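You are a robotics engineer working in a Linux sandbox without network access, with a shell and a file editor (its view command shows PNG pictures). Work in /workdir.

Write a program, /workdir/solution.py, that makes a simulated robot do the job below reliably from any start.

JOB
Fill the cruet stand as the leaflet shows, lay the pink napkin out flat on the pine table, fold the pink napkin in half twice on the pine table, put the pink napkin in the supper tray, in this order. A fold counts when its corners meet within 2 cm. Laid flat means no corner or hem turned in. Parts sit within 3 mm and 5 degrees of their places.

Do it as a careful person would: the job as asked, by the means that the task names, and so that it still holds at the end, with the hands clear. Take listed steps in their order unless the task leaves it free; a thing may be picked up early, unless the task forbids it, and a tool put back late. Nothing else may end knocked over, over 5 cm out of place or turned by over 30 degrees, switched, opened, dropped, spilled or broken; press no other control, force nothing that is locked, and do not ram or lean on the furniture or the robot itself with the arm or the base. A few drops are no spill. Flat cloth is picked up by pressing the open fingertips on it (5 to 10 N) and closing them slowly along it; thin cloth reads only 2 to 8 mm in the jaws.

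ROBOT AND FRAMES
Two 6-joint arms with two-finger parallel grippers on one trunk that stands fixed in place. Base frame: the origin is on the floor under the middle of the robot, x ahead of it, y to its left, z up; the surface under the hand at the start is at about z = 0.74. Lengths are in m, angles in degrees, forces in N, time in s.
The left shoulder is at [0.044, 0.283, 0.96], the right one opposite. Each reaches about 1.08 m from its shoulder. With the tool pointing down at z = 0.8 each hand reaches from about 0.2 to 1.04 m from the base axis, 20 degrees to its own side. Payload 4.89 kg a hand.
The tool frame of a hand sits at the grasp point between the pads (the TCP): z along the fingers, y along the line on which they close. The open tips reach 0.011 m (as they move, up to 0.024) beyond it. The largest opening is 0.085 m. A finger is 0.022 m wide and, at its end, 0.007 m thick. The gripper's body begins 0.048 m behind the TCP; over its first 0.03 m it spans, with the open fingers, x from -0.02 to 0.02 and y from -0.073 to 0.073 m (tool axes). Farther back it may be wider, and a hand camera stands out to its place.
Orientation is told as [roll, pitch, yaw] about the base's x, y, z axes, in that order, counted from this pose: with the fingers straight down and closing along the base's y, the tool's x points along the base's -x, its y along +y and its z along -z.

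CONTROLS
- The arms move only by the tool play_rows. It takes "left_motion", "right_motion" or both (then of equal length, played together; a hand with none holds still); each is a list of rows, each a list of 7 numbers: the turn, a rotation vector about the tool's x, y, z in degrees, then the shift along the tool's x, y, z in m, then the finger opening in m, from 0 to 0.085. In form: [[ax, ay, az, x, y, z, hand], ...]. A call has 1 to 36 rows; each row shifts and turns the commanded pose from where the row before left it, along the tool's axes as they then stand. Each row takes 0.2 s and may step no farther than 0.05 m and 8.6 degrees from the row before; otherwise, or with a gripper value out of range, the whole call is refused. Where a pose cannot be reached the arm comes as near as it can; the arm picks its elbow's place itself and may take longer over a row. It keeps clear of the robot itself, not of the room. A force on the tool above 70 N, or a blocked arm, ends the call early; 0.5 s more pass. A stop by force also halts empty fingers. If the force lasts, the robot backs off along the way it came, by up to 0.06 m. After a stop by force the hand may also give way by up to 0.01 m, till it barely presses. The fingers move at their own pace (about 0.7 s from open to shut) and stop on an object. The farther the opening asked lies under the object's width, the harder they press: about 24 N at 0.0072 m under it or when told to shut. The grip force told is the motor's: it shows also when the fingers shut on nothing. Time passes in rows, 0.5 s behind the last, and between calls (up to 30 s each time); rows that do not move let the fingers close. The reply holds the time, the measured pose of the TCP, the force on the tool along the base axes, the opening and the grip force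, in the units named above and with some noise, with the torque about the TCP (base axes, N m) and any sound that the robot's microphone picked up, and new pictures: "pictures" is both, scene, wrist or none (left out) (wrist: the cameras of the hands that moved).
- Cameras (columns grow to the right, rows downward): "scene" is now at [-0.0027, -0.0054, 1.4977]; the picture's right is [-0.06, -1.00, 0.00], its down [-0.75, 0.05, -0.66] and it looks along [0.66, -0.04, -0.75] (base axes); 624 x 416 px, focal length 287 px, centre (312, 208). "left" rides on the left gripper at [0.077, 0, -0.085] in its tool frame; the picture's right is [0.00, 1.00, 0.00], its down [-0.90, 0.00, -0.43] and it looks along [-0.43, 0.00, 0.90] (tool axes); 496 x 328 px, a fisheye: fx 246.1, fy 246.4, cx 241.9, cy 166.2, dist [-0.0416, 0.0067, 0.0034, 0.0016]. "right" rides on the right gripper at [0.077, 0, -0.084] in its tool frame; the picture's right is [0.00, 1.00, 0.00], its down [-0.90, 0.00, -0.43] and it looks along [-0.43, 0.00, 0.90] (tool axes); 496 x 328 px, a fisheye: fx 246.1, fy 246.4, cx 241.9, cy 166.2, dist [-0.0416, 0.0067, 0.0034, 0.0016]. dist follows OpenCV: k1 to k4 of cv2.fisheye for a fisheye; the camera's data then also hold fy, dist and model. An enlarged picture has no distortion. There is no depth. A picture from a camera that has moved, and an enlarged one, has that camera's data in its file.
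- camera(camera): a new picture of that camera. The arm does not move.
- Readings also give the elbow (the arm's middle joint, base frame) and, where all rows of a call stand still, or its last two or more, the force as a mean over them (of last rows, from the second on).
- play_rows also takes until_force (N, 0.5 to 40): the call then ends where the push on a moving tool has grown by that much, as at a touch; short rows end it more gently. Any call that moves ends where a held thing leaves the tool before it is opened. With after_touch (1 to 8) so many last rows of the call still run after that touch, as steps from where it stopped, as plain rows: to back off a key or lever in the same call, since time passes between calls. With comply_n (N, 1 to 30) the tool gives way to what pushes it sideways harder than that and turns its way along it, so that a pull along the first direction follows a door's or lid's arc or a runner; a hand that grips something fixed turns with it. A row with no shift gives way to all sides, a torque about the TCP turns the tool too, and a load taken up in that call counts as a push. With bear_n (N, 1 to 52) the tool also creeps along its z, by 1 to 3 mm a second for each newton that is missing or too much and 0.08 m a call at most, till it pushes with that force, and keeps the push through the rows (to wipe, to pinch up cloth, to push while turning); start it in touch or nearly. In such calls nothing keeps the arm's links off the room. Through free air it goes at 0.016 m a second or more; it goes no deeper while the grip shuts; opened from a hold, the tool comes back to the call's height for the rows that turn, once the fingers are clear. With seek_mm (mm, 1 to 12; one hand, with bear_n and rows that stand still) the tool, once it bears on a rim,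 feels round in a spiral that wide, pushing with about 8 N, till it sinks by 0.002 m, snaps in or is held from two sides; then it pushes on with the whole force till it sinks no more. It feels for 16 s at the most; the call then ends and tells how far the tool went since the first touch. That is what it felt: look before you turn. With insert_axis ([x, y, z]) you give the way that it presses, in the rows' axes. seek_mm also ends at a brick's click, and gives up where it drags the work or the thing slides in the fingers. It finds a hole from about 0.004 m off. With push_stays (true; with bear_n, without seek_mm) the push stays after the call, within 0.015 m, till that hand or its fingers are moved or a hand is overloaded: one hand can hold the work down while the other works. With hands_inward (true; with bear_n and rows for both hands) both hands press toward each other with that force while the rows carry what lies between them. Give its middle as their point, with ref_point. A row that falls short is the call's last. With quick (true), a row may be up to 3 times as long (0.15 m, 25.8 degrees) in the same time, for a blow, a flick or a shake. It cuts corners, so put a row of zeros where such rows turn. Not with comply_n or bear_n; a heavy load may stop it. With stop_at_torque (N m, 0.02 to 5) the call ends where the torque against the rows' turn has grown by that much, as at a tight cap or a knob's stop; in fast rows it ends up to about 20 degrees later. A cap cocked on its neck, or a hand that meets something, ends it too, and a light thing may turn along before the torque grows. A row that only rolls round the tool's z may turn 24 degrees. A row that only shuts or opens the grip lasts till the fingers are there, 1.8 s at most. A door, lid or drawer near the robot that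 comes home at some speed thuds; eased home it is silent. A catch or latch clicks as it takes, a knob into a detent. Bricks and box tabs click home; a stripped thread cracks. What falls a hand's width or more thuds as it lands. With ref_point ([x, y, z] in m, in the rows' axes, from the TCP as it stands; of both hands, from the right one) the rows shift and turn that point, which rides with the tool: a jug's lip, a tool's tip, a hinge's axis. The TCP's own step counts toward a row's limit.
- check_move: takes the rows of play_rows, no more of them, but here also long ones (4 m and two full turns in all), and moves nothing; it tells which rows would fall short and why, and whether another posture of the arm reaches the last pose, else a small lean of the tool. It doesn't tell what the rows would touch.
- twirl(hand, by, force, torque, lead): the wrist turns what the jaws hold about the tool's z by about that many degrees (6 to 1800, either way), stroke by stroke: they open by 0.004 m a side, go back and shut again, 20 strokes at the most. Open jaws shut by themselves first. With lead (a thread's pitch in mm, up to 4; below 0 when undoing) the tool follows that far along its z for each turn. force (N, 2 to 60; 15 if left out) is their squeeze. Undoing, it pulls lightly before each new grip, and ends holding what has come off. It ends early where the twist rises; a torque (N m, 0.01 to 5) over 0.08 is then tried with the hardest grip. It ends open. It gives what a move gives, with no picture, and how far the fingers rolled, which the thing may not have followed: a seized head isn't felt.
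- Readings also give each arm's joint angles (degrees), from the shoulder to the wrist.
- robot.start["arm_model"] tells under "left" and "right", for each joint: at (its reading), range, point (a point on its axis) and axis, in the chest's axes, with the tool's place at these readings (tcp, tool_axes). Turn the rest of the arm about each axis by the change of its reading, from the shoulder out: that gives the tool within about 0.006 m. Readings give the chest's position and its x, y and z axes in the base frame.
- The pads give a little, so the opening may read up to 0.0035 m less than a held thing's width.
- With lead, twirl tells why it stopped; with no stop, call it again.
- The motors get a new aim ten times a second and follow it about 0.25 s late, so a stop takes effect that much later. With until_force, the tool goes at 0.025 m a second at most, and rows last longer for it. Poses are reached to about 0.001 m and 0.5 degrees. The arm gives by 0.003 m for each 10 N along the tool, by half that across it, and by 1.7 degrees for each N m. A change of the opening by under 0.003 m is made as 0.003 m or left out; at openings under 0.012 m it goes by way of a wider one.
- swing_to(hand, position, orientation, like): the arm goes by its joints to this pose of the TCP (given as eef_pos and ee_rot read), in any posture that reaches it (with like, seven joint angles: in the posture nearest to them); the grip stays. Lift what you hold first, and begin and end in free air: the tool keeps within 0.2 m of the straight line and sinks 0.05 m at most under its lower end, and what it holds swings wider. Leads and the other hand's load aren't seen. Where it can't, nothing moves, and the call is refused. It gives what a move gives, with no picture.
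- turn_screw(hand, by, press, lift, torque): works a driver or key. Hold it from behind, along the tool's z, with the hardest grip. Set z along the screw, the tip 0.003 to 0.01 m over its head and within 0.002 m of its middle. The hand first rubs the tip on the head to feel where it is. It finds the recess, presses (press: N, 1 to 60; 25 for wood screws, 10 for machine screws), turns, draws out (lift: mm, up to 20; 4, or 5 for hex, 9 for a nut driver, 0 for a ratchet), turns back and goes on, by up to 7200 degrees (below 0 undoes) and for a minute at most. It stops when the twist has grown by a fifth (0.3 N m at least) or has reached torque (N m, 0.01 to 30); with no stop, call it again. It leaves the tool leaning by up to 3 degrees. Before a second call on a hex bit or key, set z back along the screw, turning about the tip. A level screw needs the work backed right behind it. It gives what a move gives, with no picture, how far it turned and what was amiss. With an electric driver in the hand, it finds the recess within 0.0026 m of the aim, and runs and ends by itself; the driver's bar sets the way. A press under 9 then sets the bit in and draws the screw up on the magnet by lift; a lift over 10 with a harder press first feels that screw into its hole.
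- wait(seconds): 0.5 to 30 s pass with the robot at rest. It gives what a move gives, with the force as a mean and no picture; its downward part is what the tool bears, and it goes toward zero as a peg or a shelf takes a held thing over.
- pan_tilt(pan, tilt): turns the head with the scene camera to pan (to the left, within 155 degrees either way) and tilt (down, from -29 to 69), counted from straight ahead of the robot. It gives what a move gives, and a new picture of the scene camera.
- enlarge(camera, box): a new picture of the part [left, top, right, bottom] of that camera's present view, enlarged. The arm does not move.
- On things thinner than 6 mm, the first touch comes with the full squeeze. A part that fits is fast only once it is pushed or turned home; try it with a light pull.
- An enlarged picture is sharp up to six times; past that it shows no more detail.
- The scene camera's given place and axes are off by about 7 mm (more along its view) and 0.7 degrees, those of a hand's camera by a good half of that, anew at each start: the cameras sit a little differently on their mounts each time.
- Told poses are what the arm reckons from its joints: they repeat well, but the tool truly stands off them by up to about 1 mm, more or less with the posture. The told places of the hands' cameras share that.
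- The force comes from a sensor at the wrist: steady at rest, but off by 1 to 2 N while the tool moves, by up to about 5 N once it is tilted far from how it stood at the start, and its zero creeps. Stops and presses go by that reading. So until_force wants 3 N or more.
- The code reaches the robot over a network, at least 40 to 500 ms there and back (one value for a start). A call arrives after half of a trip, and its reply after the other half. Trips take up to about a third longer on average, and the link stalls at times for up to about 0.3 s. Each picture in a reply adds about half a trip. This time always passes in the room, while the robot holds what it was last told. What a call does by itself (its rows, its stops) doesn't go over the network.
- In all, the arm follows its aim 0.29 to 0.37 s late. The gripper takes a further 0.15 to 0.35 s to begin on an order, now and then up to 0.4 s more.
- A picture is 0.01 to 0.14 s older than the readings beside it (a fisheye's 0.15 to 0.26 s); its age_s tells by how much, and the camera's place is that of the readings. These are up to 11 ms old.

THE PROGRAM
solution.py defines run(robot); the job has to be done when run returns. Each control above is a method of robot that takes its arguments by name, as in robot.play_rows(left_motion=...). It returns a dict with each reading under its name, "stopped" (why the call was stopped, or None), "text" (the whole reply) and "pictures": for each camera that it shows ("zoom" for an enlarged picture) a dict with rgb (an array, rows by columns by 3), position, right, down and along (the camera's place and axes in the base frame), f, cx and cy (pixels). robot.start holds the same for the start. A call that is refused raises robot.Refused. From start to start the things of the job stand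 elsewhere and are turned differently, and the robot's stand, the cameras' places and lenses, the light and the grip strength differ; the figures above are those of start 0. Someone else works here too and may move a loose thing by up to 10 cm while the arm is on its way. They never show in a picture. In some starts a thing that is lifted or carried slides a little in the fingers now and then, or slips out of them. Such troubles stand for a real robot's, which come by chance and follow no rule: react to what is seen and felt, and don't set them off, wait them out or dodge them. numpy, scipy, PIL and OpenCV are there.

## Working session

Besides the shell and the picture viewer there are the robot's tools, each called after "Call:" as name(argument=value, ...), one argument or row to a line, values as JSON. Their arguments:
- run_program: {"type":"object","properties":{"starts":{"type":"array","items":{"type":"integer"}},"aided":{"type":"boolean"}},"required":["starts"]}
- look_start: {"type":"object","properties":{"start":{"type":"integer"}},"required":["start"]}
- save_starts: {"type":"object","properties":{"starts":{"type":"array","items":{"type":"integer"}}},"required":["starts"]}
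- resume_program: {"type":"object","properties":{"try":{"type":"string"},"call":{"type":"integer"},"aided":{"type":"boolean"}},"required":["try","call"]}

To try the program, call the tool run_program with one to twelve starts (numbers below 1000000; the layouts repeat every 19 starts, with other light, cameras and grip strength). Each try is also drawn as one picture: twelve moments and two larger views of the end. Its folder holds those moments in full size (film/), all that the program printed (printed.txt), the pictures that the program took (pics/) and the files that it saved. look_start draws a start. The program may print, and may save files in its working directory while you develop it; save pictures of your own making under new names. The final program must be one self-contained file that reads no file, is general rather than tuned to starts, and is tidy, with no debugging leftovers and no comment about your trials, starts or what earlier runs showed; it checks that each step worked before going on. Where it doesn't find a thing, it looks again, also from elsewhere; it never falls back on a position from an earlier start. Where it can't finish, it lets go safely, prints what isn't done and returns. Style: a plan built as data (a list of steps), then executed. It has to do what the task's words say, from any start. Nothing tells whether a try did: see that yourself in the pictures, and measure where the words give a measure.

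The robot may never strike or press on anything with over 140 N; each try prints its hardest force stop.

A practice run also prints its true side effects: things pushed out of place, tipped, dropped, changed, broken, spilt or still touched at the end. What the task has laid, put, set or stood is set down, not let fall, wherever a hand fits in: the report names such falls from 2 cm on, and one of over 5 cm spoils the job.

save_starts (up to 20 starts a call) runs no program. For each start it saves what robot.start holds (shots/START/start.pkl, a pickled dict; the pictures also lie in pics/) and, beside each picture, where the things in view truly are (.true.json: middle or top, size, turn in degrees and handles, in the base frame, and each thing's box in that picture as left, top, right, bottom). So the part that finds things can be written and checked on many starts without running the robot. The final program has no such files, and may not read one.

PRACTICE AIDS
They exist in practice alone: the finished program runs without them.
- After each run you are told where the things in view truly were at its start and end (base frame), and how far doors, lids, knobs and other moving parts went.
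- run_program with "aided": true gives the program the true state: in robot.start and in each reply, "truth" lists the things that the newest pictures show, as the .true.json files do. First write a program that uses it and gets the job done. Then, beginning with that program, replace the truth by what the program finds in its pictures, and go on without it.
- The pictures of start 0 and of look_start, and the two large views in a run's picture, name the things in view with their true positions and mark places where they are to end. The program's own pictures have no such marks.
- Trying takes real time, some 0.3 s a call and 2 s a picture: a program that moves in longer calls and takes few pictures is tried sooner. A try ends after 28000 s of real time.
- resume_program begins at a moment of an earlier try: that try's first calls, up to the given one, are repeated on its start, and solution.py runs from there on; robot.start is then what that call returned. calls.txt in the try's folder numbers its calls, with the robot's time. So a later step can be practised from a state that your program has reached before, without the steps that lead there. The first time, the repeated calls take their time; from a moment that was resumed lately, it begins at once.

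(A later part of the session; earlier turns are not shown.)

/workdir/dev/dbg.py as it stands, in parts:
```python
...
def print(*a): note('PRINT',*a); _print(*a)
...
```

Call:
run_program(
  starts=[214,215,216,217,218,219,220,221,222,223,224,225],
  aided=false,
)

```text
start 214: the program ran to its end; ended at 557 s after 355 calls; force stops 0; side effects: none; picture: runs/069_start214/film.png
truly, at the start (base frame, m): cruet stand middle [0.718, 0.204, 0.779], turned -103.0 degrees; salt pot middle [0.527, 0.038, 0.773], turned -116.0 degrees; pepper pot middle [0.402, 0.215, 0.773], turned -14.0 degrees; vinegar bottle middle [0.544, 0.417, 0.789], turned 176.0 degrees; oil bottle middle [0.737, 0.413, 0.789], turned -83.0 degrees; mustard pot middle [0.599, 0.203, 0.761], turned -162.0 degrees; mustard lid middle [0.48, 0.256, 0.753], turned 9.0 degrees; pink napkin middle [0.533, -0.117, 0.757], its own corners [[0.555, -0.04, 0.741], [0.612, -0.12, 0.741], [0.481, -0.241, 0.741], [0.393, -0.103, 0.741]], 28% lying open; pine table top [0.7, -0.07, 0.74], turned -90.0 degrees; supper tray top [0.573, -0.448, 0.744], turned -95.0 degrees; supper tray middle [0.573, -0.448, 0.749], turned -95.0 degrees
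truly, at the end (base frame, m): cruet stand middle [0.718, 0.204, 0.779], turned -103.0 degrees; salt pot middle [0.737, 0.3, 0.781], turned -117.0 degrees; pepper pot middle [0.727, 0.256, 0.781], turned -94.0 degrees; vinegar bottle middle [0.717, 0.211, 0.797], turned 166.0 degrees; oil bottle middle [0.705, 0.161, 0.797], turned -43.0 degrees; mustard pot middle [0.694, 0.111, 0.769], turned -122.0 degrees; mustard lid middle [0.693, 0.111, 0.796], turned 79.0 degrees; pink napkin middle [0.572, -0.443, 0.747], its own corners [[0.507, -0.361, 0.745], [0.511, -0.36, 0.746], [0.51, -0.36, 0.745], [0.505, -0.368, 0.745]], 27% lying open; pine table top [0.7, -0.07, 0.74], turned -90.0 degrees; supper tray top [0.573, -0.448, 0.744], turned -95.0 degrees; supper tray middle [0.573, -0.448, 0.749], turned -95.0 degrees
Could not put the napkin in the tray: stopped in row 16 (right hand): the held thing left the tool; the commanded pose is now the measured one.
The job is done.

start 215: the program ran to its end; ended at 609 s after 332 calls; force stops 0; side effects: none; picture: runs/069_start215/film.png
truly, at the start (base frame, m): cruet stand middle [0.635, 0.605, 0.779], turned -177.0 degrees; salt pot middle [0.622, 0.341, 0.773], turned 23.0 degrees; pepper pot middle [0.533, 0.337, 0.773], turned -124.0 degrees; vinegar bottle middle [0.748, 0.352, 0.789], turned -137.0 degrees; oil bottle middle [0.49, 0.405, 0.789], turned -150.0 degrees; mustard pot middle [0.595, 0.198, 0.761], turned -23.0 degrees; mustard lid middle [0.804, 0.514, 0.753], turned 21.0 degrees; pink napkin middle [0.563, 0.046, 0.757], its own corners [[0.566, 0.133, 0.741], [0.643, 0.051, 0.741], [0.529, -0.07, 0.741], [0.421, 0.07, 0.741]], 31% lying open; pine table top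 [0.75, 0.08, 0.74], turned -90.0 degrees; supper tray top [0.627, -0.288, 0.744], turned -67.0 degrees; supper tray middle [0.627, -0.288, 0.749], turned -67.0 degrees
truly, at the end (base frame, m): cruet stand middle [0.634, 0.605, 0.779], turned -177.0 degrees; salt pot middle [0.731, 0.612, 0.781], turned 24.0 degrees; pepper pot middle [0.686, 0.609, 0.781], turned -93.0 degrees; vinegar bottle middle [0.638, 0.608, 0.797], turned 143.0 degrees; oil bottle middle [0.589, 0.606, 0.797], turned -180.0 degrees; mustard pot middle [0.537, 0.602, 0.769], turned -83.0 degrees; mustard lid middle [0.537, 0.602, 0.796], turned 21.0 degrees; pink napkin middle [0.625, -0.288, 0.747], its own corners [[0.528, -0.255, 0.748], [0.526, -0.249, 0.746], [0.528, -0.251, 0.747], [0.534, -0.25, 0.747]], 27% lying open; pine table top [0.75, 0.08, 0.74], turned -90.0 degrees; supper tray top [0.627, -0.288, 0.744], turned -67.0 degrees
The job is done.

start 216: the program ran to its end; ended at 537 s after 325 calls; force stops 0; side effects: none; picture: runs/069_start216/film.png
truly, at the start (base frame, m): cruet stand middle [0.867, 0.292, 0.779], turned -78.0 degrees; salt pot middle [0.699, 0.424, 0.773], turned 141.0 degrees; pepper pot middle [0.724, 0.284, 0.773], turned 6.0 degrees; vinegar bottle middle [0.842, 0.018, 0.789], turned -110.0 degrees; oil bottle middle [0.575, 0.426, 0.789], turned 169.0 degrees; mustard pot middle [0.753, 0.109, 0.761], turned 17.0 degrees; mustard lid middle [0.591, 0.304, 0.753], turned 75.0 degrees; pink napkin middle [0.721, -0.087, 0.758], its own corners [[0.741, 0.001, 0.741], [0.802, -0.091, 0.741], [0.671, -0.199, 0.741], [0.583, -0.063, 0.741]], 28% lying open; pine table top [0.85, -0.07, 0.74], turned -90.0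 degrees; supper tray top [0.787, -0.4, 0.744], turned -89.0 degrees; supper tray middle [0.787, -0.4, 0.749], turned -89.0 degrees
truly, at the end (base frame, m): cruet stand middle [0.867, 0.292, 0.779], turned -78.0 degrees; salt pot middle [0.843, 0.388, 0.781], turned 171.0 degrees; pepper pot middle [0.853, 0.342, 0.781], turned -43.0 degrees; vinegar bottle middle [0.863, 0.296, 0.797], turned -100.0 degrees; oil bottle middle [0.872, 0.248, 0.797], turned -131.0 degrees; mustard pot middle [0.883, 0.197, 0.769], turned -23.0 degrees; mustard lid middle [0.883, 0.197, 0.796], turned 6.0 degrees; pink napkin middle [0.793, -0.398, 0.746], its own corners [[0.711, -0.332, 0.745], [0.715, -0.329, 0.747], [0.711, -0.331, 0.746], [0.716, -0.336, 0.746]], 26% lying open; pine table top [0.85, -0.07, 0.74], turned -90.0 degrees; supper tray top [0.787, -0.4, 0.744], turned -89.0 degrees
The job is done.

start 217: the program ran to its end; ended at 729 s after 399 calls; force stops 0; side effects: none; picture: runs/069_start217/film.png
truly, at the start (base frame, m): cruet stand middle [0.857, 0.245, 0.779], turned 88.0 degrees; salt pot middle [0.755, 0.301, 0.773], turned -58.0 degrees; pepper pot middle [0.673, 0.173, 0.773], turned 31.0 degrees; vinegar bottle middle [0.612, 0.318, 0.789], turned -97.0 degrees; oil bottle middle [0.652, 0.05, 0.789], turned 93.0 degrees; mustard pot middle [0.534, 0.359, 0.761], turned 156.0 degrees; mustard lid middle [0.884, 0.067, 0.753], turned 44.0 degrees; pink napkin middle [0.667, -0.105, 0.76], its own corners [[0.669, -0.018, 0.741], [0.739, -0.109, 0.741], [0.617, -0.198, 0.741], [0.544, -0.1, 0.741]], 24% lying open; pine table top [0.8, -0.07, 0.74], turned -90.0 degrees; supper tray top [0.732, -0.38, 0.744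], turned -107.0 degrees; supper tray middle [0.732, -0.38, 0.749], turned -107.0 degrees
truly, at the end (base frame, m): cruet stand middle [0.857, 0.245, 0.779], turned 88.0 degrees; salt pot middle [0.856, 0.146, 0.781], turned -58.0 degrees; pepper pot middle [0.858, 0.193, 0.781], turned -40.0 degrees; vinegar bottle middle [0.859, 0.239, 0.797], turned -97.0 degrees; oil bottle middle [0.862, 0.289, 0.797], turned 146.0 degrees; mustard pot middle [0.863, 0.34, 0.769], turned -150.0 degrees; mustard lid middle [0.863, 0.34, 0.796], turned 144.0 degrees; pink napkin middle [0.74, -0.382, 0.747], its own corners [[0.688, -0.291, 0.745], [0.689, -0.294, 0.746], [0.683, -0.296, 0.746], [0.692, -0.294, 0.746]], 26% lying open; pine table top [0.8, -0.07, 0.74], turned -90.0 degrees; supper tray top [0.734, -0.386, 0.744], turned -109.0 degrees
Could not set the vinegar bottle in its place in the cruet stand: the vinegar bottle does not go into its place.
The job is done.

start 218: the program ran to its end; ended at 608 s after 363 calls; force stops 0; side effects: none; picture: runs/069_start218/film.png
truly, at the start (base frame, m): cruet stand middle [0.822, 0.24, 0.779], turned 71.0 degrees; salt pot middle [0.599, 0.257, 0.773], turned -67.0 degrees; pepper pot middle [0.619, 0.36, 0.773], turned 115.0 degrees; vinegar bottle middle [0.683, 0.481, 0.789], turned -63.0 degrees; oil bottle middle [0.626, 0.076, 0.789], turned 74.0 degrees; mustard pot middle [0.614, 0.437, 0.761], turned -121.0 degrees; mustard lid middle [0.504, 0.373, 0.753], turned -22.0 degrees; pink napkin middle [0.692, -0.046, 0.758], its own corners [[0.682, 0.04, 0.741], [0.766, -0.027, 0.741], [0.656, -0.159, 0.741], [0.554, -0.06, 0.741]], 27% lying open; pine table top [0.8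, -0.02, 0.74], turned -90.0 degrees; supper tray top [0.772, -0.305, 0.744], turned -81.0 degrees; supper tray middle [0.772, -0.305, 0.749], turned -81.0 degrees
truly, at the end (base frame, m): cruet stand middle [0.822, 0.24, 0.779], turned 72.0 degrees; salt pot middle [0.793, 0.145, 0.781], turned -67.0 degrees; pepper pot middle [0.807, 0.188, 0.781], turned 26.0 degrees; vinegar bottle middle [0.823, 0.233, 0.797], turned -72.0 degrees; oil bottle middle [0.839, 0.282, 0.797], turned 104.0 degrees; mustard pot middle [0.854, 0.33, 0.769], turned -81.0 degrees; mustard lid middle [0.853, 0.33, 0.796], turned 48.0 degrees; pink napkin middle [0.771, -0.321, 0.747], its own corners [[0.686, -0.26, 0.745], [0.69, -0.26, 0.748], [0.688, -0.26, 0.747], [0.692, -0.264, 0.746]], 26% lying open; pine table top [0.8, -0.02, 0.74], turned -90.0 degrees; supper tray top [0.773, -0.318, 0.744], turned -82.0 degrees
The job is done.

start 219: the program ran to its end; ended at 838 s after 472 calls; force stops 0; side effects: none; picture: runs/069_start219/film.png
truly, at the start (base frame, m): cruet stand middle [0.786, 0.172, 0.779], turned -93.0 degrees; salt pot middle [0.529, 0.266, 0.773], turned 67.0 degrees; pepper pot middle [0.682, 0.272, 0.773], turned 39.0 degrees; vinegar bottle middle [0.487, 0.14, 0.789], turned -157.0 degrees; oil bottle middle [0.584, 0.035, 0.789], turned 106.0 degrees; mustard pot middle [0.519, 0.354, 0.761], turned -43.0 degrees; mustard lid middle [0.499, 0.064, 0.753], turned -114.0 degrees; pink napkin middle [0.618, -0.11, 0.759], its own corners [[0.664, -0.044, 0.741], [0.677, -0.149, 0.741], [0.505, -0.168, 0.741], [0.518, -0.013, 0.741]], 29% lying open; pine table top [0.75, -0.07, 0.74], turned -90.0 degrees; supper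 tray top [0.736, -0.369, 0.744], turned -69.0 degrees; supper tray middle [0.736, -0.369, 0.749], turned -69.0 degrees; cruet leaflet middle [0.985, 0.164, 0.873], turned -91.0 degrees
truly, at the end (base frame, m): cruet stand middle [0.786, 0.172, 0.779], turned -93.0 degrees; salt pot middle [0.787, 0.27, 0.781], turned 67.0 degrees; pepper pot middle [0.784, 0.226, 0.781], turned -31.0 degrees; vinegar bottle middle [0.783, 0.176, 0.797], turned -157.0 degrees; oil bottle middle [0.78, 0.126, 0.797], turned 156.0 degrees; mustard pot middle [0.778, 0.077, 0.769], turned 6.0 degrees; mustard lid middle [0.779, 0.077, 0.796], turned -34.0 degrees; pink napkin middle [0.739, -0.368, 0.747], its own corners [[0.643, -0.333, 0.745], [0.643, -0.335, 0.747], [0.642, -0.334, 0.749], [0.647, -0.327, 0.755]], 27% lying open; pine table top [0.75, -0.07, 0.74], turned -90.0 degrees; supper tray top [0.737, -0.372, 0.744], turned -68.0 degrees
Could not lay the napkin out flat: the napkin's corner is not where it was.
Could not lay the napkin out flat: the napkin's corner is not where it was.
Could not lay the napkin out flat: the napkin's corner is not where it was.
Could not lay the napkin out flat: the napkin's corner is not where it was.
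Could not lay the napkin out flat: the napkin's corner is not where it was.
Could not lay the napkin out flat: the napkin's corner is not where it was.
The job is done.

start 220: the program ran to its end; ended at 560 s after 332 calls; force stops 0; side effects: none; picture: runs/069_start220/film.png
truly, at the start (base frame, m): cruet stand middle [0.73, 0.506, 0.779], turned 11.0 degrees; salt pot middle [0.561, 0.293, 0.773], turned 1.0 degrees; pepper pot middle [0.511, 0.41, 0.773], turned -54.0 degrees; vinegar bottle middle [0.501, 0.172, 0.789], turned 53.0 degrees; oil bottle middle [0.502, 0.473, 0.789], turned -106.0 degrees; mustard pot middle [0.772, 0.365, 0.761], turned 79.0 degrees; mustard lid middle [0.595, 0.13, 0.753], turned 17.0 degrees; pink napkin middle [0.678, 0.022, 0.758], its own corners [[0.676, 0.105, 0.741], [0.752, 0.014, 0.741], [0.7, -0.103, 0.741], [0.538, 0.028, 0.741]], 29% lying open; pine table top [0.8, 0.03, 0.74], turned -90.0 degrees; supper tray top [0.69, -0.359, 0.744], turned -109.0 degrees; supper tray middle [0.69, -0.359, 0.749], turned -109.0 degrees
truly, at the end (base frame, m): cruet stand middle [0.73, 0.506, 0.779], turned 11.0 degrees; salt pot middle [0.634, 0.484, 0.781], turned 1.0 degrees; pepper pot middle [0.677, 0.492, 0.781], turned -104.0 degrees; vinegar bottle middle [0.725, 0.501, 0.797], turned -17.0 degrees; oil bottle middle [0.774, 0.512, 0.797], turned -136.0 degrees; mustard pot middle [0.824, 0.52, 0.769], turned 79.0 degrees; mustard lid middle [0.825, 0.52, 0.796], turned 27.0 degrees; pink napkin middle [0.701, -0.353, 0.747], its own corners [[0.644, -0.265, 0.745], [0.651, -0.263, 0.749], [0.646, -0.266, 0.746], [0.647, -0.269, 0.746]], 26% lying open; pine table top [0.8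, 0.03, 0.74], turned -90.0 degrees; supper tray top [0.69, -0.359, 0.744], turned -109.0 degrees
The job is done.

start 221: the program ran to its end; ended at 626 s after 377 calls; force stops 0; side effects: none; picture: runs/069_start221/film.png
truly, at the start (base frame, m): cruet stand middle [0.866, 0.33, 0.779], turned -87.0 degrees; salt pot middle [0.518, 0.385, 0.773], turned 47.0 degrees; pepper pot middle [0.494, 0.29, 0.773], turned 113.0 degrees; vinegar bottle middle [0.644, 0.221, 0.789], turned 23.0 degrees; oil bottle middle [0.587, 0.585, 0.789], turned 160.0 degrees; mustard pot middle [0.767, 0.505, 0.761], turned 52.0 degrees; mustard lid middle [0.724, 0.338, 0.753], turned 99.0 degrees; pink napkin middle [0.632, 0.04, 0.757], its own corners [[0.674, 0.115, 0.741], [0.702, 0.001, 0.741], [0.546, -0.039, 0.741], [0.516, 0.092, 0.743]], 26% lying open; pine table top [0.8, 0.08, 0.74], turned -90.0 degrees; supper tray top [0.64, -0.259, 0.744], turned -90.0 degrees; supper tray middle [0.64, -0.259, 0.749], turned -90.0 degrees
truly, at the end (base frame, m): cruet stand middle [0.866, 0.33, 0.779], turned -87.0 degrees; salt pot middle [0.858, 0.428, 0.781], turned 37.0 degrees; pepper pot middle [0.86, 0.382, 0.781], turned 53.0 degrees; vinegar bottle middle [0.863, 0.335, 0.797], turned 22.0 degrees; oil bottle middle [0.864, 0.284, 0.797], turned -150.0 degrees; mustard pot middle [0.868, 0.234, 0.769], turned 23.0 degrees; mustard lid middle [0.868, 0.233, 0.796], turned 19.0 degrees; pink napkin middle [0.641, -0.254, 0.747], its own corners [[0.573, -0.175, 0.749], [0.576, -0.176, 0.747], [0.573, -0.175, 0.745], [0.571, -0.181, 0.753]], 26% lying open; pine table top [0.8, 0.08, 0.74], turned -90.0 degrees; supper tray top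 [0.64, -0.259, 0.744], turned -90.0 degrees
Could not set the mustard pot in its place in the cruet stand: the fingers did not close on the mustard pot.
The job is done.

start 222: the program ran to its end; ended at 550 s after 326 calls; force stops 0; side effects: none; picture: runs/069_start222/film.png
truly, at the start (base frame, m): cruet stand middle [0.74, 0.368, 0.779], turned 32.0 degrees; salt pot middle [0.658, 0.21, 0.773], turned -3.0 degrees; pepper pot middle [0.473, 0.244, 0.773], turned -36.0 degrees; vinegar bottle middle [0.572, 0.472, 0.789], turned -13.0 degrees; oil bottle middle [0.463, 0.382, 0.789], turned -51.0 degrees; mustard pot middle [0.466, 0.123, 0.761], turned 125.0 degrees; mustard lid middle [0.572, 0.126, 0.753], turned 80.0 degrees; pink napkin middle [0.629, -0.057, 0.759], its own corners [[0.625, 0.011, 0.746], [0.701, -0.057, 0.741], [0.617, -0.174, 0.741], [0.5, -0.049, 0.741]], 27% lying open; pine table top [0.75, -0.07, 0.74], turned -90.0 degrees; supper tray top [0.714, -0.387, 0.744], turned -94.0 degrees; supper tray middle [0.714, -0.387, 0.749], turned -94.0 degrees
truly, at the end (base frame, m): cruet stand middle [0.738, 0.368, 0.779], turned 32.0 degrees; salt pot middle [0.656, 0.314, 0.781], turned -3.0 degrees; pepper pot middle [0.695, 0.336, 0.781], turned 13.0 degrees; vinegar bottle middle [0.736, 0.364, 0.797], turned -61.0 degrees; oil bottle middle [0.777, 0.389, 0.797], turned -50.0 degrees; mustard pot middle [0.821, 0.417, 0.769], turned 125.0 degrees; mustard lid middle [0.821, 0.416, 0.796], turned 110.0 degrees; pink napkin middle [0.714, -0.382, 0.747], its own corners [[0.639, -0.307, 0.745], [0.644, -0.306, 0.75], [0.645, -0.313, 0.75], [0.643, -0.312, 0.746]], 26% lying open; pine table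 top [0.75, -0.07, 0.74], turned -90.0 degrees; supper tray top [0.714, -0.387, 0.744], turned -94.0 degrees
The job is done.

start 223: the program ran to its end; ended at 844 s after 484 calls; force stops 0; side effects: none; picture: runs/069_start223/film.png
truly, at the start (base frame, m): cruet stand middle [0.832, 0.41, 0.779], turned -97.0 degrees; salt pot middle [0.576, 0.492, 0.773], turned 70.0 degrees; pepper pot middle [0.611, 0.146, 0.773], turned 166.0 degrees; vinegar bottle middle [0.679, 0.576, 0.789], turned -28.0 degrees; oil bottle middle [0.641, 0.448, 0.789], turned -58.0 degrees; mustard pot middle [0.675, 0.352, 0.761], turned -14.0 degrees; mustard lid middle [0.679, 0.232, 0.753], turned 19.0 degrees; pink napkin middle [0.682, -0.047, 0.756], its own corners [[0.701, 0.04, 0.741], [0.745, -0.08, 0.741], [0.645, -0.164, 0.741], [0.554, -0.008, 0.741]], 28% lying open; pine table top [0.8, 0.03, 0.74], turned -90.0 degrees; supper tray top [0.741, -0.358, 0.744], turned -108.0 degrees; supper tray middle [0.741, -0.358, 0.749], turned -108.0 degrees
truly, at the end (base frame, m): cruet stand middle [0.832, 0.41, 0.779], turned -97.0 degrees; salt pot middle [0.841, 0.507, 0.781], turned 67.0 degrees; pepper pot middle [0.835, 0.463, 0.781], turned -169.0 degrees; vinegar bottle middle [0.829, 0.415, 0.797], turned -28.0 degrees; oil bottle middle [0.825, 0.366, 0.797], turned -17.0 degrees; mustard pot middle [0.817, 0.314, 0.769], turned -175.0 degrees; mustard lid middle [0.818, 0.313, 0.796], turned 98.0 degrees; pink napkin middle [0.734, -0.357, 0.747], its own corners [[0.693, -0.262, 0.748], [0.695, -0.265, 0.746], [0.691, -0.262, 0.745], [0.69, -0.269, 0.754]], 26% lying open; pine table top [0.8, 0.03, 0.74], turned -90.0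 degrees; supper tray top [0.741, -0.358, 0.744], turned -108.0 degrees
Could not set the pepper pot in its place in the cruet stand: stopped in row 5 (left hand): the held thing left the tool; the commanded pose is now the measured one.
Could not set the mustard pot in its place in the cruet stand: stopped in row 5 (left hand): the held thing left the tool; the commanded pose is now the measured one.
Could not set the mustard pot in its place in the cruet stand: stopped in row 5 (left hand): the held thing left the tool; the commanded pose is now the measured one.
The job is done.

start 224: the program ran to its end; ended at 703 s after 384 calls; force stops 0; side effects: none; picture: runs/069_start224/film.png
truly, at the start (base frame, m): cruet stand middle [0.846, 0.229, 0.779], turned 65.0 degrees; salt pot middle [0.74, 0.415, 0.773], turned -68.0 degrees; pepper pot middle [0.721, 0.085, 0.773], turned -103.0 degrees; vinegar bottle middle [0.62, 0.276, 0.789], turned 34.0 degrees; oil bottle middle [0.807, -0.034, 0.789], turned 109.0 degrees; mustard pot middle [0.592, 0.101, 0.761], turned 79.0 degrees; mustard lid middle [0.547, 0.252, 0.753], turned 69.0 degrees; pink napkin middle [0.69, -0.058, 0.758], its own corners [[0.693, 0.03, 0.741], [0.741, -0.094, 0.741], [0.635, -0.179, 0.741], [0.545, -0.027, 0.742]], 36% lying open; pine table top [0.85, -0.07, 0.74], turned -90.0 degrees; supper tray top [0.792, -0.404, 0.744], turned -110.0 degrees; supper tray middle [0.792, -0.404, 0.749], turned -110.0 degrees
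truly, at the end (base frame, m): cruet stand middle [0.847, 0.229, 0.779], turned 65.0 degrees; salt pot middle [0.807, 0.139, 0.781], turned -68.0 degrees; pepper pot middle [0.827, 0.179, 0.781], turned -93.0 degrees; vinegar bottle middle [0.847, 0.222, 0.797], turned 13.0 degrees; oil bottle middle [0.867, 0.269, 0.797], turned 139.0 degrees; mustard pot middle [0.889, 0.315, 0.769], turned 109.0 degrees; mustard lid middle [0.889, 0.315, 0.796], turned 128.0 degrees; pink napkin middle [0.789, -0.417, 0.746], its own corners [[0.743, -0.323, 0.745], [0.745, -0.323, 0.747], [0.741, -0.323, 0.747], [0.741, -0.327, 0.745]], 26% lying open; pine table top [0.85, -0.07, 0.74], turned -90.0 degrees; supper tray top [0.787, -0.418, 0.744], turned -109.0 degrees
Could not put the napkin in the tray: stopped in row 16 (right hand): the held thing left the tool; the commanded pose is now the measured one.
The job is done.

start 225: the program ran to its end; ended at 664 s after 405 calls; force stops 0; side effects: none; picture: runs/069_start225/film.png
truly, at the start (base frame, m): cruet stand middle [0.623, 0.09, 0.779], turned 20.0 degrees; salt pot middle [0.541, 0.223, 0.773], turned -83.0 degrees; pepper pot middle [0.655, 0.423, 0.773], turned 66.0 degrees; vinegar bottle middle [0.692, 0.356, 0.789], turned 32.0 degrees; oil bottle middle [0.66, 0.26, 0.789], turned 32.0 degrees; mustard pot middle [0.844, 0.388, 0.761], turned 80.0 degrees; mustard lid middle [0.828, 0.189, 0.753], turned -5.0 degrees; pink napkin middle [0.647, -0.103, 0.758], its own corners [[0.632, -0.026, 0.741], [0.72, -0.087, 0.741], [0.625, -0.215, 0.741], [0.511, -0.124, 0.741]], 26% lying open; pine table top [0.75, -0.07, 0.74], turned -90.0 degrees; supper tray top [0.748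, -0.44, 0.744], turned -110.0 degrees; supper tray middle [0.748, -0.44, 0.749], turned -110.0 degrees
truly, at the end (base frame, m): cruet stand middle [0.623, 0.09, 0.779], turned 20.0 degrees; salt pot middle [0.531, 0.054, 0.781], turned -83.0 degrees; pepper pot middle [0.574, 0.067, 0.781], turned 126.0 degrees; vinegar bottle middle [0.619, 0.085, 0.797], turned -29.0 degrees; oil bottle middle [0.666, 0.102, 0.797], turned 11.0 degrees; mustard pot middle [0.714, 0.12, 0.769], turned 80.0 degrees; mustard lid middle [0.715, 0.12, 0.796], turned 14.0 degrees; pink napkin middle [0.755, -0.44, 0.746], its own corners [[0.711, -0.347, 0.747], [0.712, -0.345, 0.745], [0.71, -0.349, 0.754], [0.705, -0.352, 0.749]], 27% lying open; pine table top [0.75, -0.07, 0.74], turned -90.0 degrees; supper tray top [0.75, -0.446, 0.744], turned -110.0 degrees
The job is done.
```

```bash
cd /workdir && for s in 214 215 216 217 218 219 220 221 222 223 224 225; do echo == $s; cat runs/069_start$s/printed.txt | tail -12; done; ls runs/069_start219/ runs/069_start219/film; ls runs/069_start219/pics | wc -l
```

```text
== 214
Could not put the napkin in the tray: stopped in row 16 (right hand): the held thing left the tool; the commanded pose is now the measured one.
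The job is done.
== 215
The job is done.
== 216
The job is done.
== 217
Could not set the vinegar bottle in its place in the cruet stand: the vinegar bottle does not go into its place.
The job is done.
== 218
The job is done.
== 219
Could not lay the napkin out flat: the napkin's corner is not where it was.
Could not lay the napkin out flat: the napkin's corner is not where it was.
Could not lay the napkin out flat: the napkin's corner is not where it was.
Could not lay the napkin out flat: the napkin's corner is not where it was.
Could not lay the napkin out flat: the napkin's corner is not where it was.
Could not lay the napkin out flat: the napkin's corner is not where it was.
The job is done.
== 220
The job is done.
== 221
Could not set the mustard pot in its place in the cruet stand: the fingers did not close on the mustard pot.
The job is done.
== 222
The job is done.
== 223
Could not set the pepper pot in its place in the cruet stand: stopped in row 5 (left hand): the held thing left the tool; the commanded pose is now the measured one.
Could not set the mustard pot in its place in the cruet stand: stopped in row 5 (left hand): the held thing left the tool; the commanded pose is now the measured one.
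Could not set the mustard pot in its place in the cruet stand: stopped in row 5 (left hand): the held thing left the tool; the commanded pose is now the measured one.
The job is done.
== 224
Could not put the napkin in the tray: stopped in row 16 (right hand): the held thing left the tool; the commanded pose is now the measured one.
The job is done.
== 225
The job is done.
runs/069_start219/:
calls.txt
film
film.png
pics
printed.txt
solution.py

runs/069_start219/film:
00_0s.png
01_22s.png
02_88s.png
03_111s.png
04_157s.png
05_196s.png
06_279s.png
07_355s.png
08_488s.png
09_607s.png
10_791s.png
11_838s.png
300
```

View /workdir/runs/069_start219/film.png

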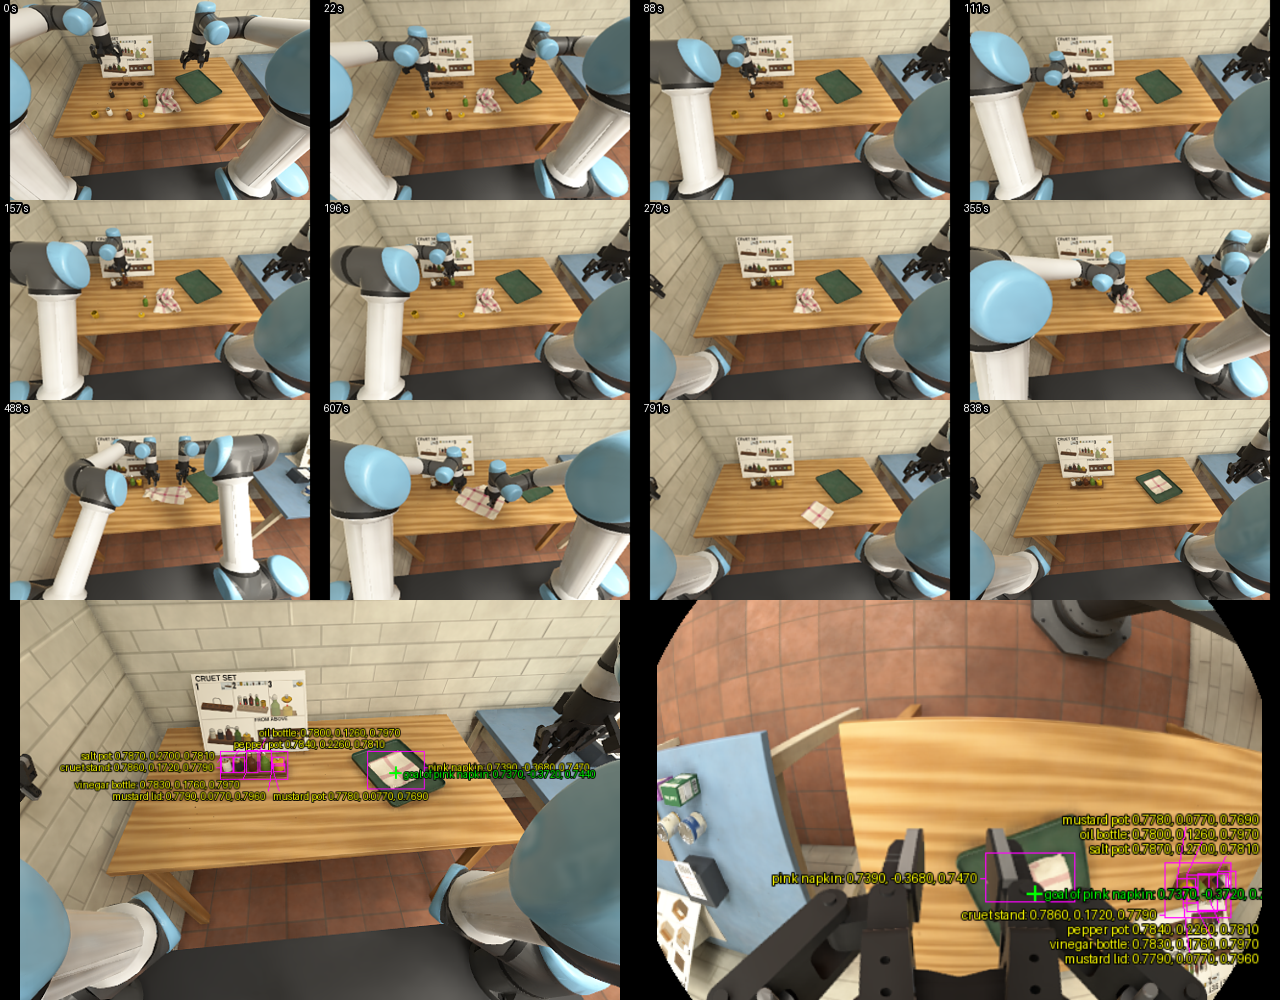

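```bash
cd /workdir && cat > /tmp/gaps.py <<'E'
import numpy as np, itertools
C={214:[[0.507, -0.361, 0.745], [0.511, -0.36, 0.746], [0.51, -0.36, 0.745], [0.505, -0.368, 0.745]],
215:[[0.528, -0.255, 0.748], [0.526, -0.249, 0.746], [0.528, -0.251, 0.747], [0.534, -0.25, 0.747]],
216:[[0.711, -0.332, 0.745], [0.715, -0.329, 0.747], [0.711, -0.331, 0.746], [0.716, -0.336, 0.746]],
217:[[0.688, -0.291, 0.745], [0.689, -0.294, 0.746], [0.683, -0.296, 0.746], [0.692, -0.294, 0.746]],
218:[[0.686, -0.26, 0.745], [0.69, -0.26, 0.748], [0.688, -0.26, 0.747], [0.692, -0.264, 0.746]],
219:[[0.643, -0.333, 0.745], [0.643, -0.335, 0.747], [0.642, -0.334, 0.749], [0.647, -0.327, 0.755]],
220:[[0.644, -0.265, 0.745], [0.651, -0.263, 0.749], [0.646, -0.266, 0.746], [0.647, -0.269, 0.746]],
221:[[0.573, -0.175, 0.749], [0.576, -0.176, 0.747], [0.573, -0.175, 0.745], [0.571, -0.181, 0.753]],
222:[[0.639, -0.307, 0.745], [0.644, -0.306, 0.75], [0.645, -0.313, 0.75], [0.643, -0.312, 0.746]],
223:[[0.693, -0.262, 0.748], [0.695, -0.265, 0.746], [0.691, -0.262, 0.745], [0.69, -0.269, 0.754]],
224:[[0.743, -0.323, 0.745], [0.745, -0.323, 0.747], [0.741, -0.323, 0.747], [0.741, -0.327, 0.745]],
225:[[0.711, -0.347, 0.747], [0.712, -0.345, 0.745], [0.71, -0.349, 0.754], [0.705, -0.352, 0.749]]}
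for s,c in C.items():
    c=np.array(c); print(s, round(1000*max(np.linalg.norm(a-b) for a,b in itertools.combinations(c,2)),1))
E
python3 /tmp/gaps.py; grep -n "corner is not where it was" -B45 -A12 dev/p8*.py | head -150
```

```text
214 10.0
215 8.1
216 7.1
217 9.2
218 7.3
219 12.3
220 8.3
221 10.2
222 9.8
223 11.4
224 6.0
225 10.7
31-def hem_frame(left, right):
32-    """The frame in the middle between two points, with its first axis away from one who has them to the left and right."""
33-    return Frame((left[:2] + right[:2]) / 2, heading(left - right) - 90)
34-
35-
36-def steepest_lean(scene, poses_at, leans):
37-    """The first of these leans at which the hands are in reach and clear of the things on the table."""
38-    posts = scene.posts(cloth=False)
39-    for lean in leans:
40-        poses = {hand: pose._replace(opening=0.025) for hand, pose in poses_at(lean).items()}
41-        leaving = {hand: drawn_back(pose) for hand, pose in poses.items()}
42-        if all(reach_to_spare(hand, leaving[hand].position, pose.axes) > 0.006 and room_left(hand_points(pose), posts) > 0.008
43-               for hand, pose in poses.items()) and scene.rig.reaches([poses, leaving]):
44-            return lean
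45-    return leans[-1]
46-
47-
48-def check_held(rig, hands):
49-    note("  held", [(hand, rig.width(hand)) for hand in hands])
50-    for hand in hands:
51-        if rig.width(hand) < EMPTY_JAWS:
52-            raise Trouble(f"the {hand} hand does not hold the napkin")
53-
54-
55-def pinch_pose(scene, hand, corner, outward, opening):
56-    """The pose just over a corner, the way round that leaves the most room, and the turn that then makes the corner point outward."""
57-    xy, turn = corner.tip + (0.016 + opening / 2) * corner.inward, wrap(heading(outward) - heading(-corner.inward))
58-    posts = scene.posts(cloth=False)
59-    other = scene.rig.aim[HANDS[hand == "left"]].position
60-
61-    def merit(pose):
62-        twist = min(twist_to_spare(hand, xy, yaw_of(pose.axes) + part) for part in (0.0, turn))
63-        camera_away = pose.axes[:, 0] @ unit(pose.position - other)
64-        return min(room_left(hand_points(pose), posts), 0.015) + 0.002 * camera_away + 0.001 * min(twist, 25)
65-
66-    return max((tips_at(xy, 0.007, tool_axes(heading(corner.inward) + way), opening) for way in (90, -90)), key=merit), turn
67-
68-
69-def pinch(scene, hand, corner, outward):
70-    """Press the open fingertips on a corner and close them along it. Returns the axes that make the corner point outward."""
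71-    rig = scene.rig
72-    for opening, force in PINCHES:
73-        scene.travel({hand: raised(pinch_pose(scene, hand, corner, outward, opening)[0], 0.09)})
74-        seen = sight_corner(scene, hand, corner, 0.03)
75-        if seen is None and corner.merit > OPEN_CORNER:
76:            raise Trouble("the napkin's corner is not where it was")
77-        corner = seen or corner
78-        pose, turn = pinch_pose(scene, hand, corner, outward, opening)
79-        rig.go({hand: [raised(pose, 0.06), pose]}, speed=0.12)
80-        rig.move({hand: [Pose()] * 6}, bear_n=force)
81-        start = rig.aim[hand].position
82-        closing = [Pose(start + np.append(corner.inward, 0) * (opening - gap) / 4, None, gap) for gap in np.linspace(opening, 0.007, 6)]
83-        rig.move({hand: closing}, rest=1, bear_n=force)
84-        rig.grip({hand: 0.0})
85-        rig.persist({hand: [Pose(at_height(rig.aim[hand].position, 0.05))]}, speed=0.06)
86-        note("  pinch", hand, opening, rig.width(hand) * 1000)
87-        if rig.width(hand) > EMPTY_JAWS + 0.0004:
88-            return turn_about([0, 0, 1], turn) @ pose.axes
```

```bash
cd /workdir && cut -c1-110 runs/069_start219/calls.txt | sed -n 175,400p
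```

```text
175 296.6 s play_rows
176 297.8 s play_rows
177 301.9 s play_rows
178 302.0 s enlarge
179 302.2 s enlarge
180 302.4 s enlarge
181 305.3 s play_rows
182 308.9 s play_rows
183 309.0 s enlarge
184 314.3 s play_rows
185 314.5 s camera
186 315.6 s play_rows
187 322.0 s play_rows
188 322.1 s enlarge
189 322.3 s enlarge
190 322.5 s enlarge
191 325.4 s play_rows
192 329.1 s play_rows
193 329.2 s enlarge
194 334.5 s play_rows
195 334.6 s camera
196 335.7 s play_rows
197 342.2 s play_rows
198 342.3 s enlarge
199 342.5 s enlarge
200 342.7 s enlarge
201 345.6 s play_rows
202 349.2 s play_rows
203 349.4 s enlarge
204 354.7 s play_rows
205 354.8 s camera
206 355.9 s play_rows
207 362.4 s play_rows
208 362.5 s enlarge
209 362.7 s enlarge
210 362.9 s enlarge
211 365.4 s play_rows
212 369.1 s play_rows
213 369.2 s enlarge
214 374.4 s play_rows
215 374.5 s camera
216 375.6 s play_rows
217 382.1 s play_rows
218 382.2 s enlarge
219 382.4 s enlarge
220 382.6 s enlarge
221 385.3 s play_rows
222 389.0 s play_rows
223 389.1 s enlarge
224 394.4 s play_rows
225 394.5 s camera
226 395.5 s play_rows
227 402.0 s play_rows
228 402.1 s enlarge
229 402.3 s enlarge
230 402.5 s enlarge
231 405.0 s play_rows
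232 408.6 s play_rows
233 408.8 s enlarge
234 414.1 s play_rows
235 414.2 s camera
236 415.4 s play_rows
237 422.0 s play_rows
238 422.1 s enlarge
239 422.3 s enlarge
240 422.5 s enlarge
241 425.4 s play_rows
242 429.0 s play_rows
243 429.1 s enlarge
244 433.6 s play_rows
245 433.8 s camera
246 435.7 s play_rows
247 437.7 s play_rows
248 440.5 s play_rows
249 447.0 s play_rows
250 448.4 s play_rows
251 448.5 s check_move
252 451.5 s play_rows
253 451.7 s enlarge
254 456.1 s play_rows
255 456.2 s camera
256 458.1 s play_rows
257 460.1 s play_rows
258 462.9 s play_rows
259 468.7 s play_rows
260 470.6 s play_rows
261 474.0 s play_rows
262 477.2 s play_rows
263 477.3 s check_move
264 480.1 s play_rows
265 484.3 s play_rows
266 486.1 s play_rows
267 487.5 s play_rows
268 488.9 s play_rows
269 492.4 s play_rows
270 492.5 s enlarge
271 496.9 s play_rows
272 497.1 s camera
273 498.9 s play_rows
274 500.9 s play_rows
275 503.8 s play_rows
276 505.2 s play_rows
277 506.6 s play_rows
278 506.7 s check_move
279 507.9 s play_rows
280 508.0 s enlarge
281 513.2 s play_rows
282 513.3 s camera
283 515.2 s play_rows
284 517.2 s play_rows
285 519.4 s play_rows
286 520.9 s play_rows
287 522.3 s play_rows
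288 525.5 s play_rows
289 527.6 s play_rows
290 527.7 s check_move
291 530.5 s play_rows
292 534.7 s play_rows
293 536.5 s play_rows
294 537.9 s play_rows
295 539.4 s play_rows
296 543.7 s play_rows
297 543.8 s enlarge
298 548.3 s play_rows
299 548.4 s enlarge
300 550.1 s play_rows
301 551.5 s play_rows
302 553.5 s play_rows
303 558.5 s play_rows
304 559.7 s play_rows
305 559.8 s check_move
306 559.9 s check_move
307 562.6 s play_rows
308 564.4 s play_rows
309 568.9 s play_rows
310 570.7 s play_rows
311 573.6 s play_rows
312 578.6 s play_rows
313 578.7 s check_move
314 581.5 s play_rows
315 585.7 s play_rows
316 587.1 s play_rows
317 588.5 s play_rows
318 589.9 s play_rows
319 593.3 s play_rows
320 593.5 s enlarge
321 594.8 s play_rows
322 598.5 s play_rows
323 598.6 s enlarge
324 598.8 s enlarge
325 599.0 s enlarge
326 600.6 s enlarge
327 606.9 s play_rows
328 607.0 s enlarge
329 608.8 s play_rows
330 610.2 s play_rows
331 612.2 s play_rows
332 616.8 s play_rows
333 618.0 s play_rows
334 618.1 s check_move
335 618.2 s check_move
336 620.9 s play_rows
337 622.7 s play_rows
338 627.1 s play_rows
339 628.9 s play_rows
340 631.7 s play_rows
341 634.8 s play_rows
342 634.9 s check_move
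343 637.7 s play_rows
344 641.9 s play_rows
345 643.3 s play_rows
346 644.6 s play_rows
347 646.2 s play_rows
348 649.8 s play_rows
349 649.9 s enlarge
350 651.2 s play_rows
351 653.3 s play_rows
352 653.4 s enlarge
353 657.0 s play_rows
354 657.2 s camera
355 657.4 s camera
356 658.6 s play_rows
357 660.0 s play_rows
358 662.0 s play_rows
359 663.6 s play_rows
360 664.8 s play_rows
361 664.9 s check_move
362 665.1 s check_move
363 667.7 s play_rows
364 667.9 s camera
365 668.0 s camera
366 668.2 s camera
367 668.4 s camera
368 670.3 s play_rows
369 674.1 s play_rows
370 675.9 s play_rows
371 676.0 s camera
372 676.2 s camera
373 676.4 s check_move
374 678.8 s play_rows
375 681.0 s play_rows
376 681.1 s camera
377 681.3 s camera
378 685.1 s play_rows
379 685.3 s camera
380 685.5 s camera
381 686.9 s play_rows
382 688.3 s play_rows
383 690.3 s play_rows
384 693.8 s play_rows
385 694.0 s enlarge
386 695.4 s play_rows
387 697.5 s play_rows
388 697.6 s enlarge
389 701.3 s play_rows
390 701.4 s camera
391 701.6 s camera
392 702.9 s play_rows
393 704.3 s play_rows
394 706.3 s play_rows
395 710.7 s play_rows
396 711.9 s play_rows
397 712.0 s check_move
398 716.4 s play_rows
399 716.5 s camera
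400 716.7 s camera
```

```bash
cd /workdir && ls runs/069_start219/pics | grep png | tr '\n' ' ' | cut -c1-3000; echo; grep -n "^def \|^class \|^[A-Z_]* = " dev/p7*.py dev/p8*.py dev/p9*.py
```

```text
000_left.png 000_right.png 000_scene.png 004_scene.png 006_left.png 007_right.png 010_left.png 011_right.png 013_left.png 014_right.png 017_left.png 018_right.png 022_zoom.png 023_zoom.png 024_zoom.png 025_scene.png 026_zoom.png 027_zoom.png 028_zoom.png 031_zoom.png 038_zoom.png 042_zoom.png 046_zoom.png 057_zoom.png 059_zoom.png 067_zoom.png 071_zoom.png 075_zoom.png 085_zoom.png 087_zoom.png 094_zoom.png 098_zoom.png 102_zoom.png 112_zoom.png 114_zoom.png 121_zoom.png 125_zoom.png 129_zoom.png 138_zoom.png 140_zoom.png 147_zoom.png 151_zoom.png 155_zoom.png 164_zoom.png 166_zoom.png 173_zoom.png 176_zoom.png 180_zoom.png 189_zoom.png 193_zoom.png 194_zoom.png 195_zoom.png 197_zoom.png 207_zoom.png 208_zoom.png 209_zoom.png 212_zoom.png 215_left.png 218_zoom.png 219_zoom.png 220_zoom.png 223_zoom.png 226_left.png 229_zoom.png 230_zoom.png 231_zoom.png 234_zoom.png 237_left.png 240_zoom.png 241_zoom.png 242_zoom.png 245_zoom.png 248_left.png 251_zoom.png 252_zoom.png 253_zoom.png 256_zoom.png 259_left.png 262_zoom.png 263_zoom.png 264_zoom.png 267_zoom.png 269_left.png 273_zoom.png 274_zoom.png 275_zoom.png 278_zoom.png 280_right.png 289_zoom.png 291_left.png 308_zoom.png 310_right.png 318_zoom.png 321_left.png 337_zoom.png 339_zoom.png 361_zoom.png 364_zoom.png 365_zoom.png 366_zoom.png 367_zoom.png 370_zoom.png 392_zoom.png 395_zoom.png 397_left.png 398_right.png 407_left.png 408_left.png 409_right.png 410_right.png 415_left.png 416_right.png 420_left.png 421_right.png 423_left.png 424_right.png 429_zoom.png 432_zoom.png 434_left.png 435_right.png 444_left.png 445_left.png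 446_right.png 447_right.png 451_left.png 452_right.png 456_left.png 457_right.png 459_left.png 460_right.png 465_zoom.png 468_zoom.png 471_zoom.png 479_zoom.png 480_zoom.png 481_zoom.png 483_zoom.png 491_zoom.png 492_zoom.png 493_zoom.png 495_zoom.png 496_zoom.png 497_zoom.png 498_zoom.png 501_zoom.png 510_zoom.png 517_zoom.png 518_zoom.png 519_zoom.png 520_zoom.png 

dev/p7_cloth.py:6:CLOTH_CELL = 0.001
dev/p7_cloth.py:10:OPEN_CORNER = 0.45
dev/p7_cloth.py:13:def meeting_point(first, second):
dev/p7_cloth.py:21:class Cloth:
dev/p7_cloth.py:132:def look_at_napkin(scene, around, reach=0.24):
dev/p7_cloth.py:148:def cloth_in_close_view(view, wood, grid):
dev/p7_cloth.py:157:def sight_corner(scene, hand, corner, reach):
dev/p7_cloth.py:175:def colours_along(view, frame, first, last, height):
dev/p7_cloth.py:181:def stripe_ahead(view, frame, height):
dev/p7_cloth.py:189:def overhang_at(view, edge):
dev/p8_napkin.py:6:PINCHES = ((0.046, 13), (0.052, 15), (0.058, 17))       # the opening and the press of each try at a corner
dev/p8_napkin.py:9:MOST_CURL = 0.022
dev/p8_napkin.py:12:class Spoilt(Trouble):
dev/p8_napkin.py:16:def tips_at(xy, height, axes, opening=0.0):
dev/p8_napkin.py:21:def across_edge(hand, splay=0.0):
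dev/p8_napkin.py:26:def posed(frame, place, height, axes, lean=0.0, opening=0.0):
dev/p8_napkin.py:31:def hem_frame(left, right):
dev/p8_napkin.py:36:def steepest_lean(scene, poses_at, leans):
dev/p8_napkin.py:48:def check_held(rig, hands):
dev/p8_napkin.py:55:def pinch_pose(scene, hand, corner, outward, opening):
dev/p8_napkin.py:69:def pinch(scene, hand, corner, outward):
dev/p8_napkin.py:93:def finger_poses(fingers, frame, height):
dev/p8_napkin.py:98:def slide(rig, fingers, start, goal, level):
dev/p8_napkin.py:115:def slide_napkin(scene, cloth, fingers, start, goal, marks=None, level=0.0):
dev/p8_napkin.py:133:def slide_hem_over_edge(scene, cloth, hem, span, marks=None):
dev/p8_napkin.py:139:class Scoop(namedtuple("Scoop", "edge places splay sway lean")):
dev/p8_napkin.py:163:def scoop(scene, places, leans=(-30,), inset=None):
dev/p8_napkin.py:195:def draw_onto_bed(scene, hands):
dev/p8_napkin.py:209:def choose_bed(scene):
dev/p8_napkin.py:228:def tray_hand(scene):
dev/p8_napkin.py:232:def tray_has_moved(scene):
dev/p8_napkin.py:240:def shift_tray(scene, goal):
dev/p8_napkin.py:254:def make_room(scene):
dev/p8_napkin.py:271:def put_tray_back(scene):
dev/p8_napkin.py:278:def see_napkin(scene):
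dev/p8_napkin.py:293:def find_napkin(scene):
dev/p8_napkin.py:310:def check_folded(cloth, times):
dev/p8_napkin.py:318:HANDS_APART = 0.225
dev/p8_napkin.py:322:def pair_merit(cloth, left, right):
dev/p8_napkin.py:335:def corners_on_table(scene, cloth):
dev/p8_napkin.py:342:def pinch_pair(scene, cloth, left, right):
dev/p8_napkin.py:376:def hang_and_sweep(scene, axes, leans, opening):
dev/p8_napkin.py:406:def widest_front(scene, cloth):
dev/p8_napkin.py:413:def spread_by_front(scene, cloth, hem, span):
dev/p8_napkin.py:418:def spread_by_corners(scene, cloth, choice):
dev/p8_napkin.py:424:def shake_out(scene, cloth, choice):
dev/p8_napkin.py:437:def spread_once(scene, cloth):
dev/p8_napkin.py:455:def spread_napkin(scene):
dev/p8_napkin.py:476:DESCENT = ((0.13, 0.12, 0.35), (0.063, 0.08, 0.8), (0.026, 0.04, 1.0))
dev/p8_napkin.py:479:def bite_of(scene, hand, stripe, layers):
dev/p8_napkin.py:485:def fold_over(scene, width, lengths, stripe, layers):
dev/p8_napkin.py:540:def first_fold(scene):
dev/p8_napkin.py:548:def second_fold(scene):
dev/p8_napkin.py:570:CORNER_OVERHANG = 0.026
dev/p8_napkin.py:574:LAYING = ((0.15, 0.225, 0), (0.11, 0.18, -10), (0.04, 0.115, -25), (-0.03, 0.055, -40), (-0.075, 0.016, -40))
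dev/p8_napkin.py:577:def turn_corner_to_edge(scene):
dev/p8_napkin.py:603:def laying_path(scene, hand, axes):
dev/p8_napkin.py:617:def lies_in_tray(scene):
dev/p8_napkin.py:624:def put_in_tray(scene):
dev/p9_plan.py:8:FRESH_START = Step("make room for the napkin", make_room)
dev/p9_plan.py:9:PLAN = [
dev/p9_plan.py:20:TRIES = 8
dev/p9_plan.py:21:UNREADABLE = (ValueError, IndexError, cv2.error)        # what a picture may raise that shows nothing of use
dev/p9_plan.py:24:def free_hands(scene):
dev/p9_plan.py:40:def carry_out(scene, plan):
dev/p9_plan.py:60:def run(robot):
```

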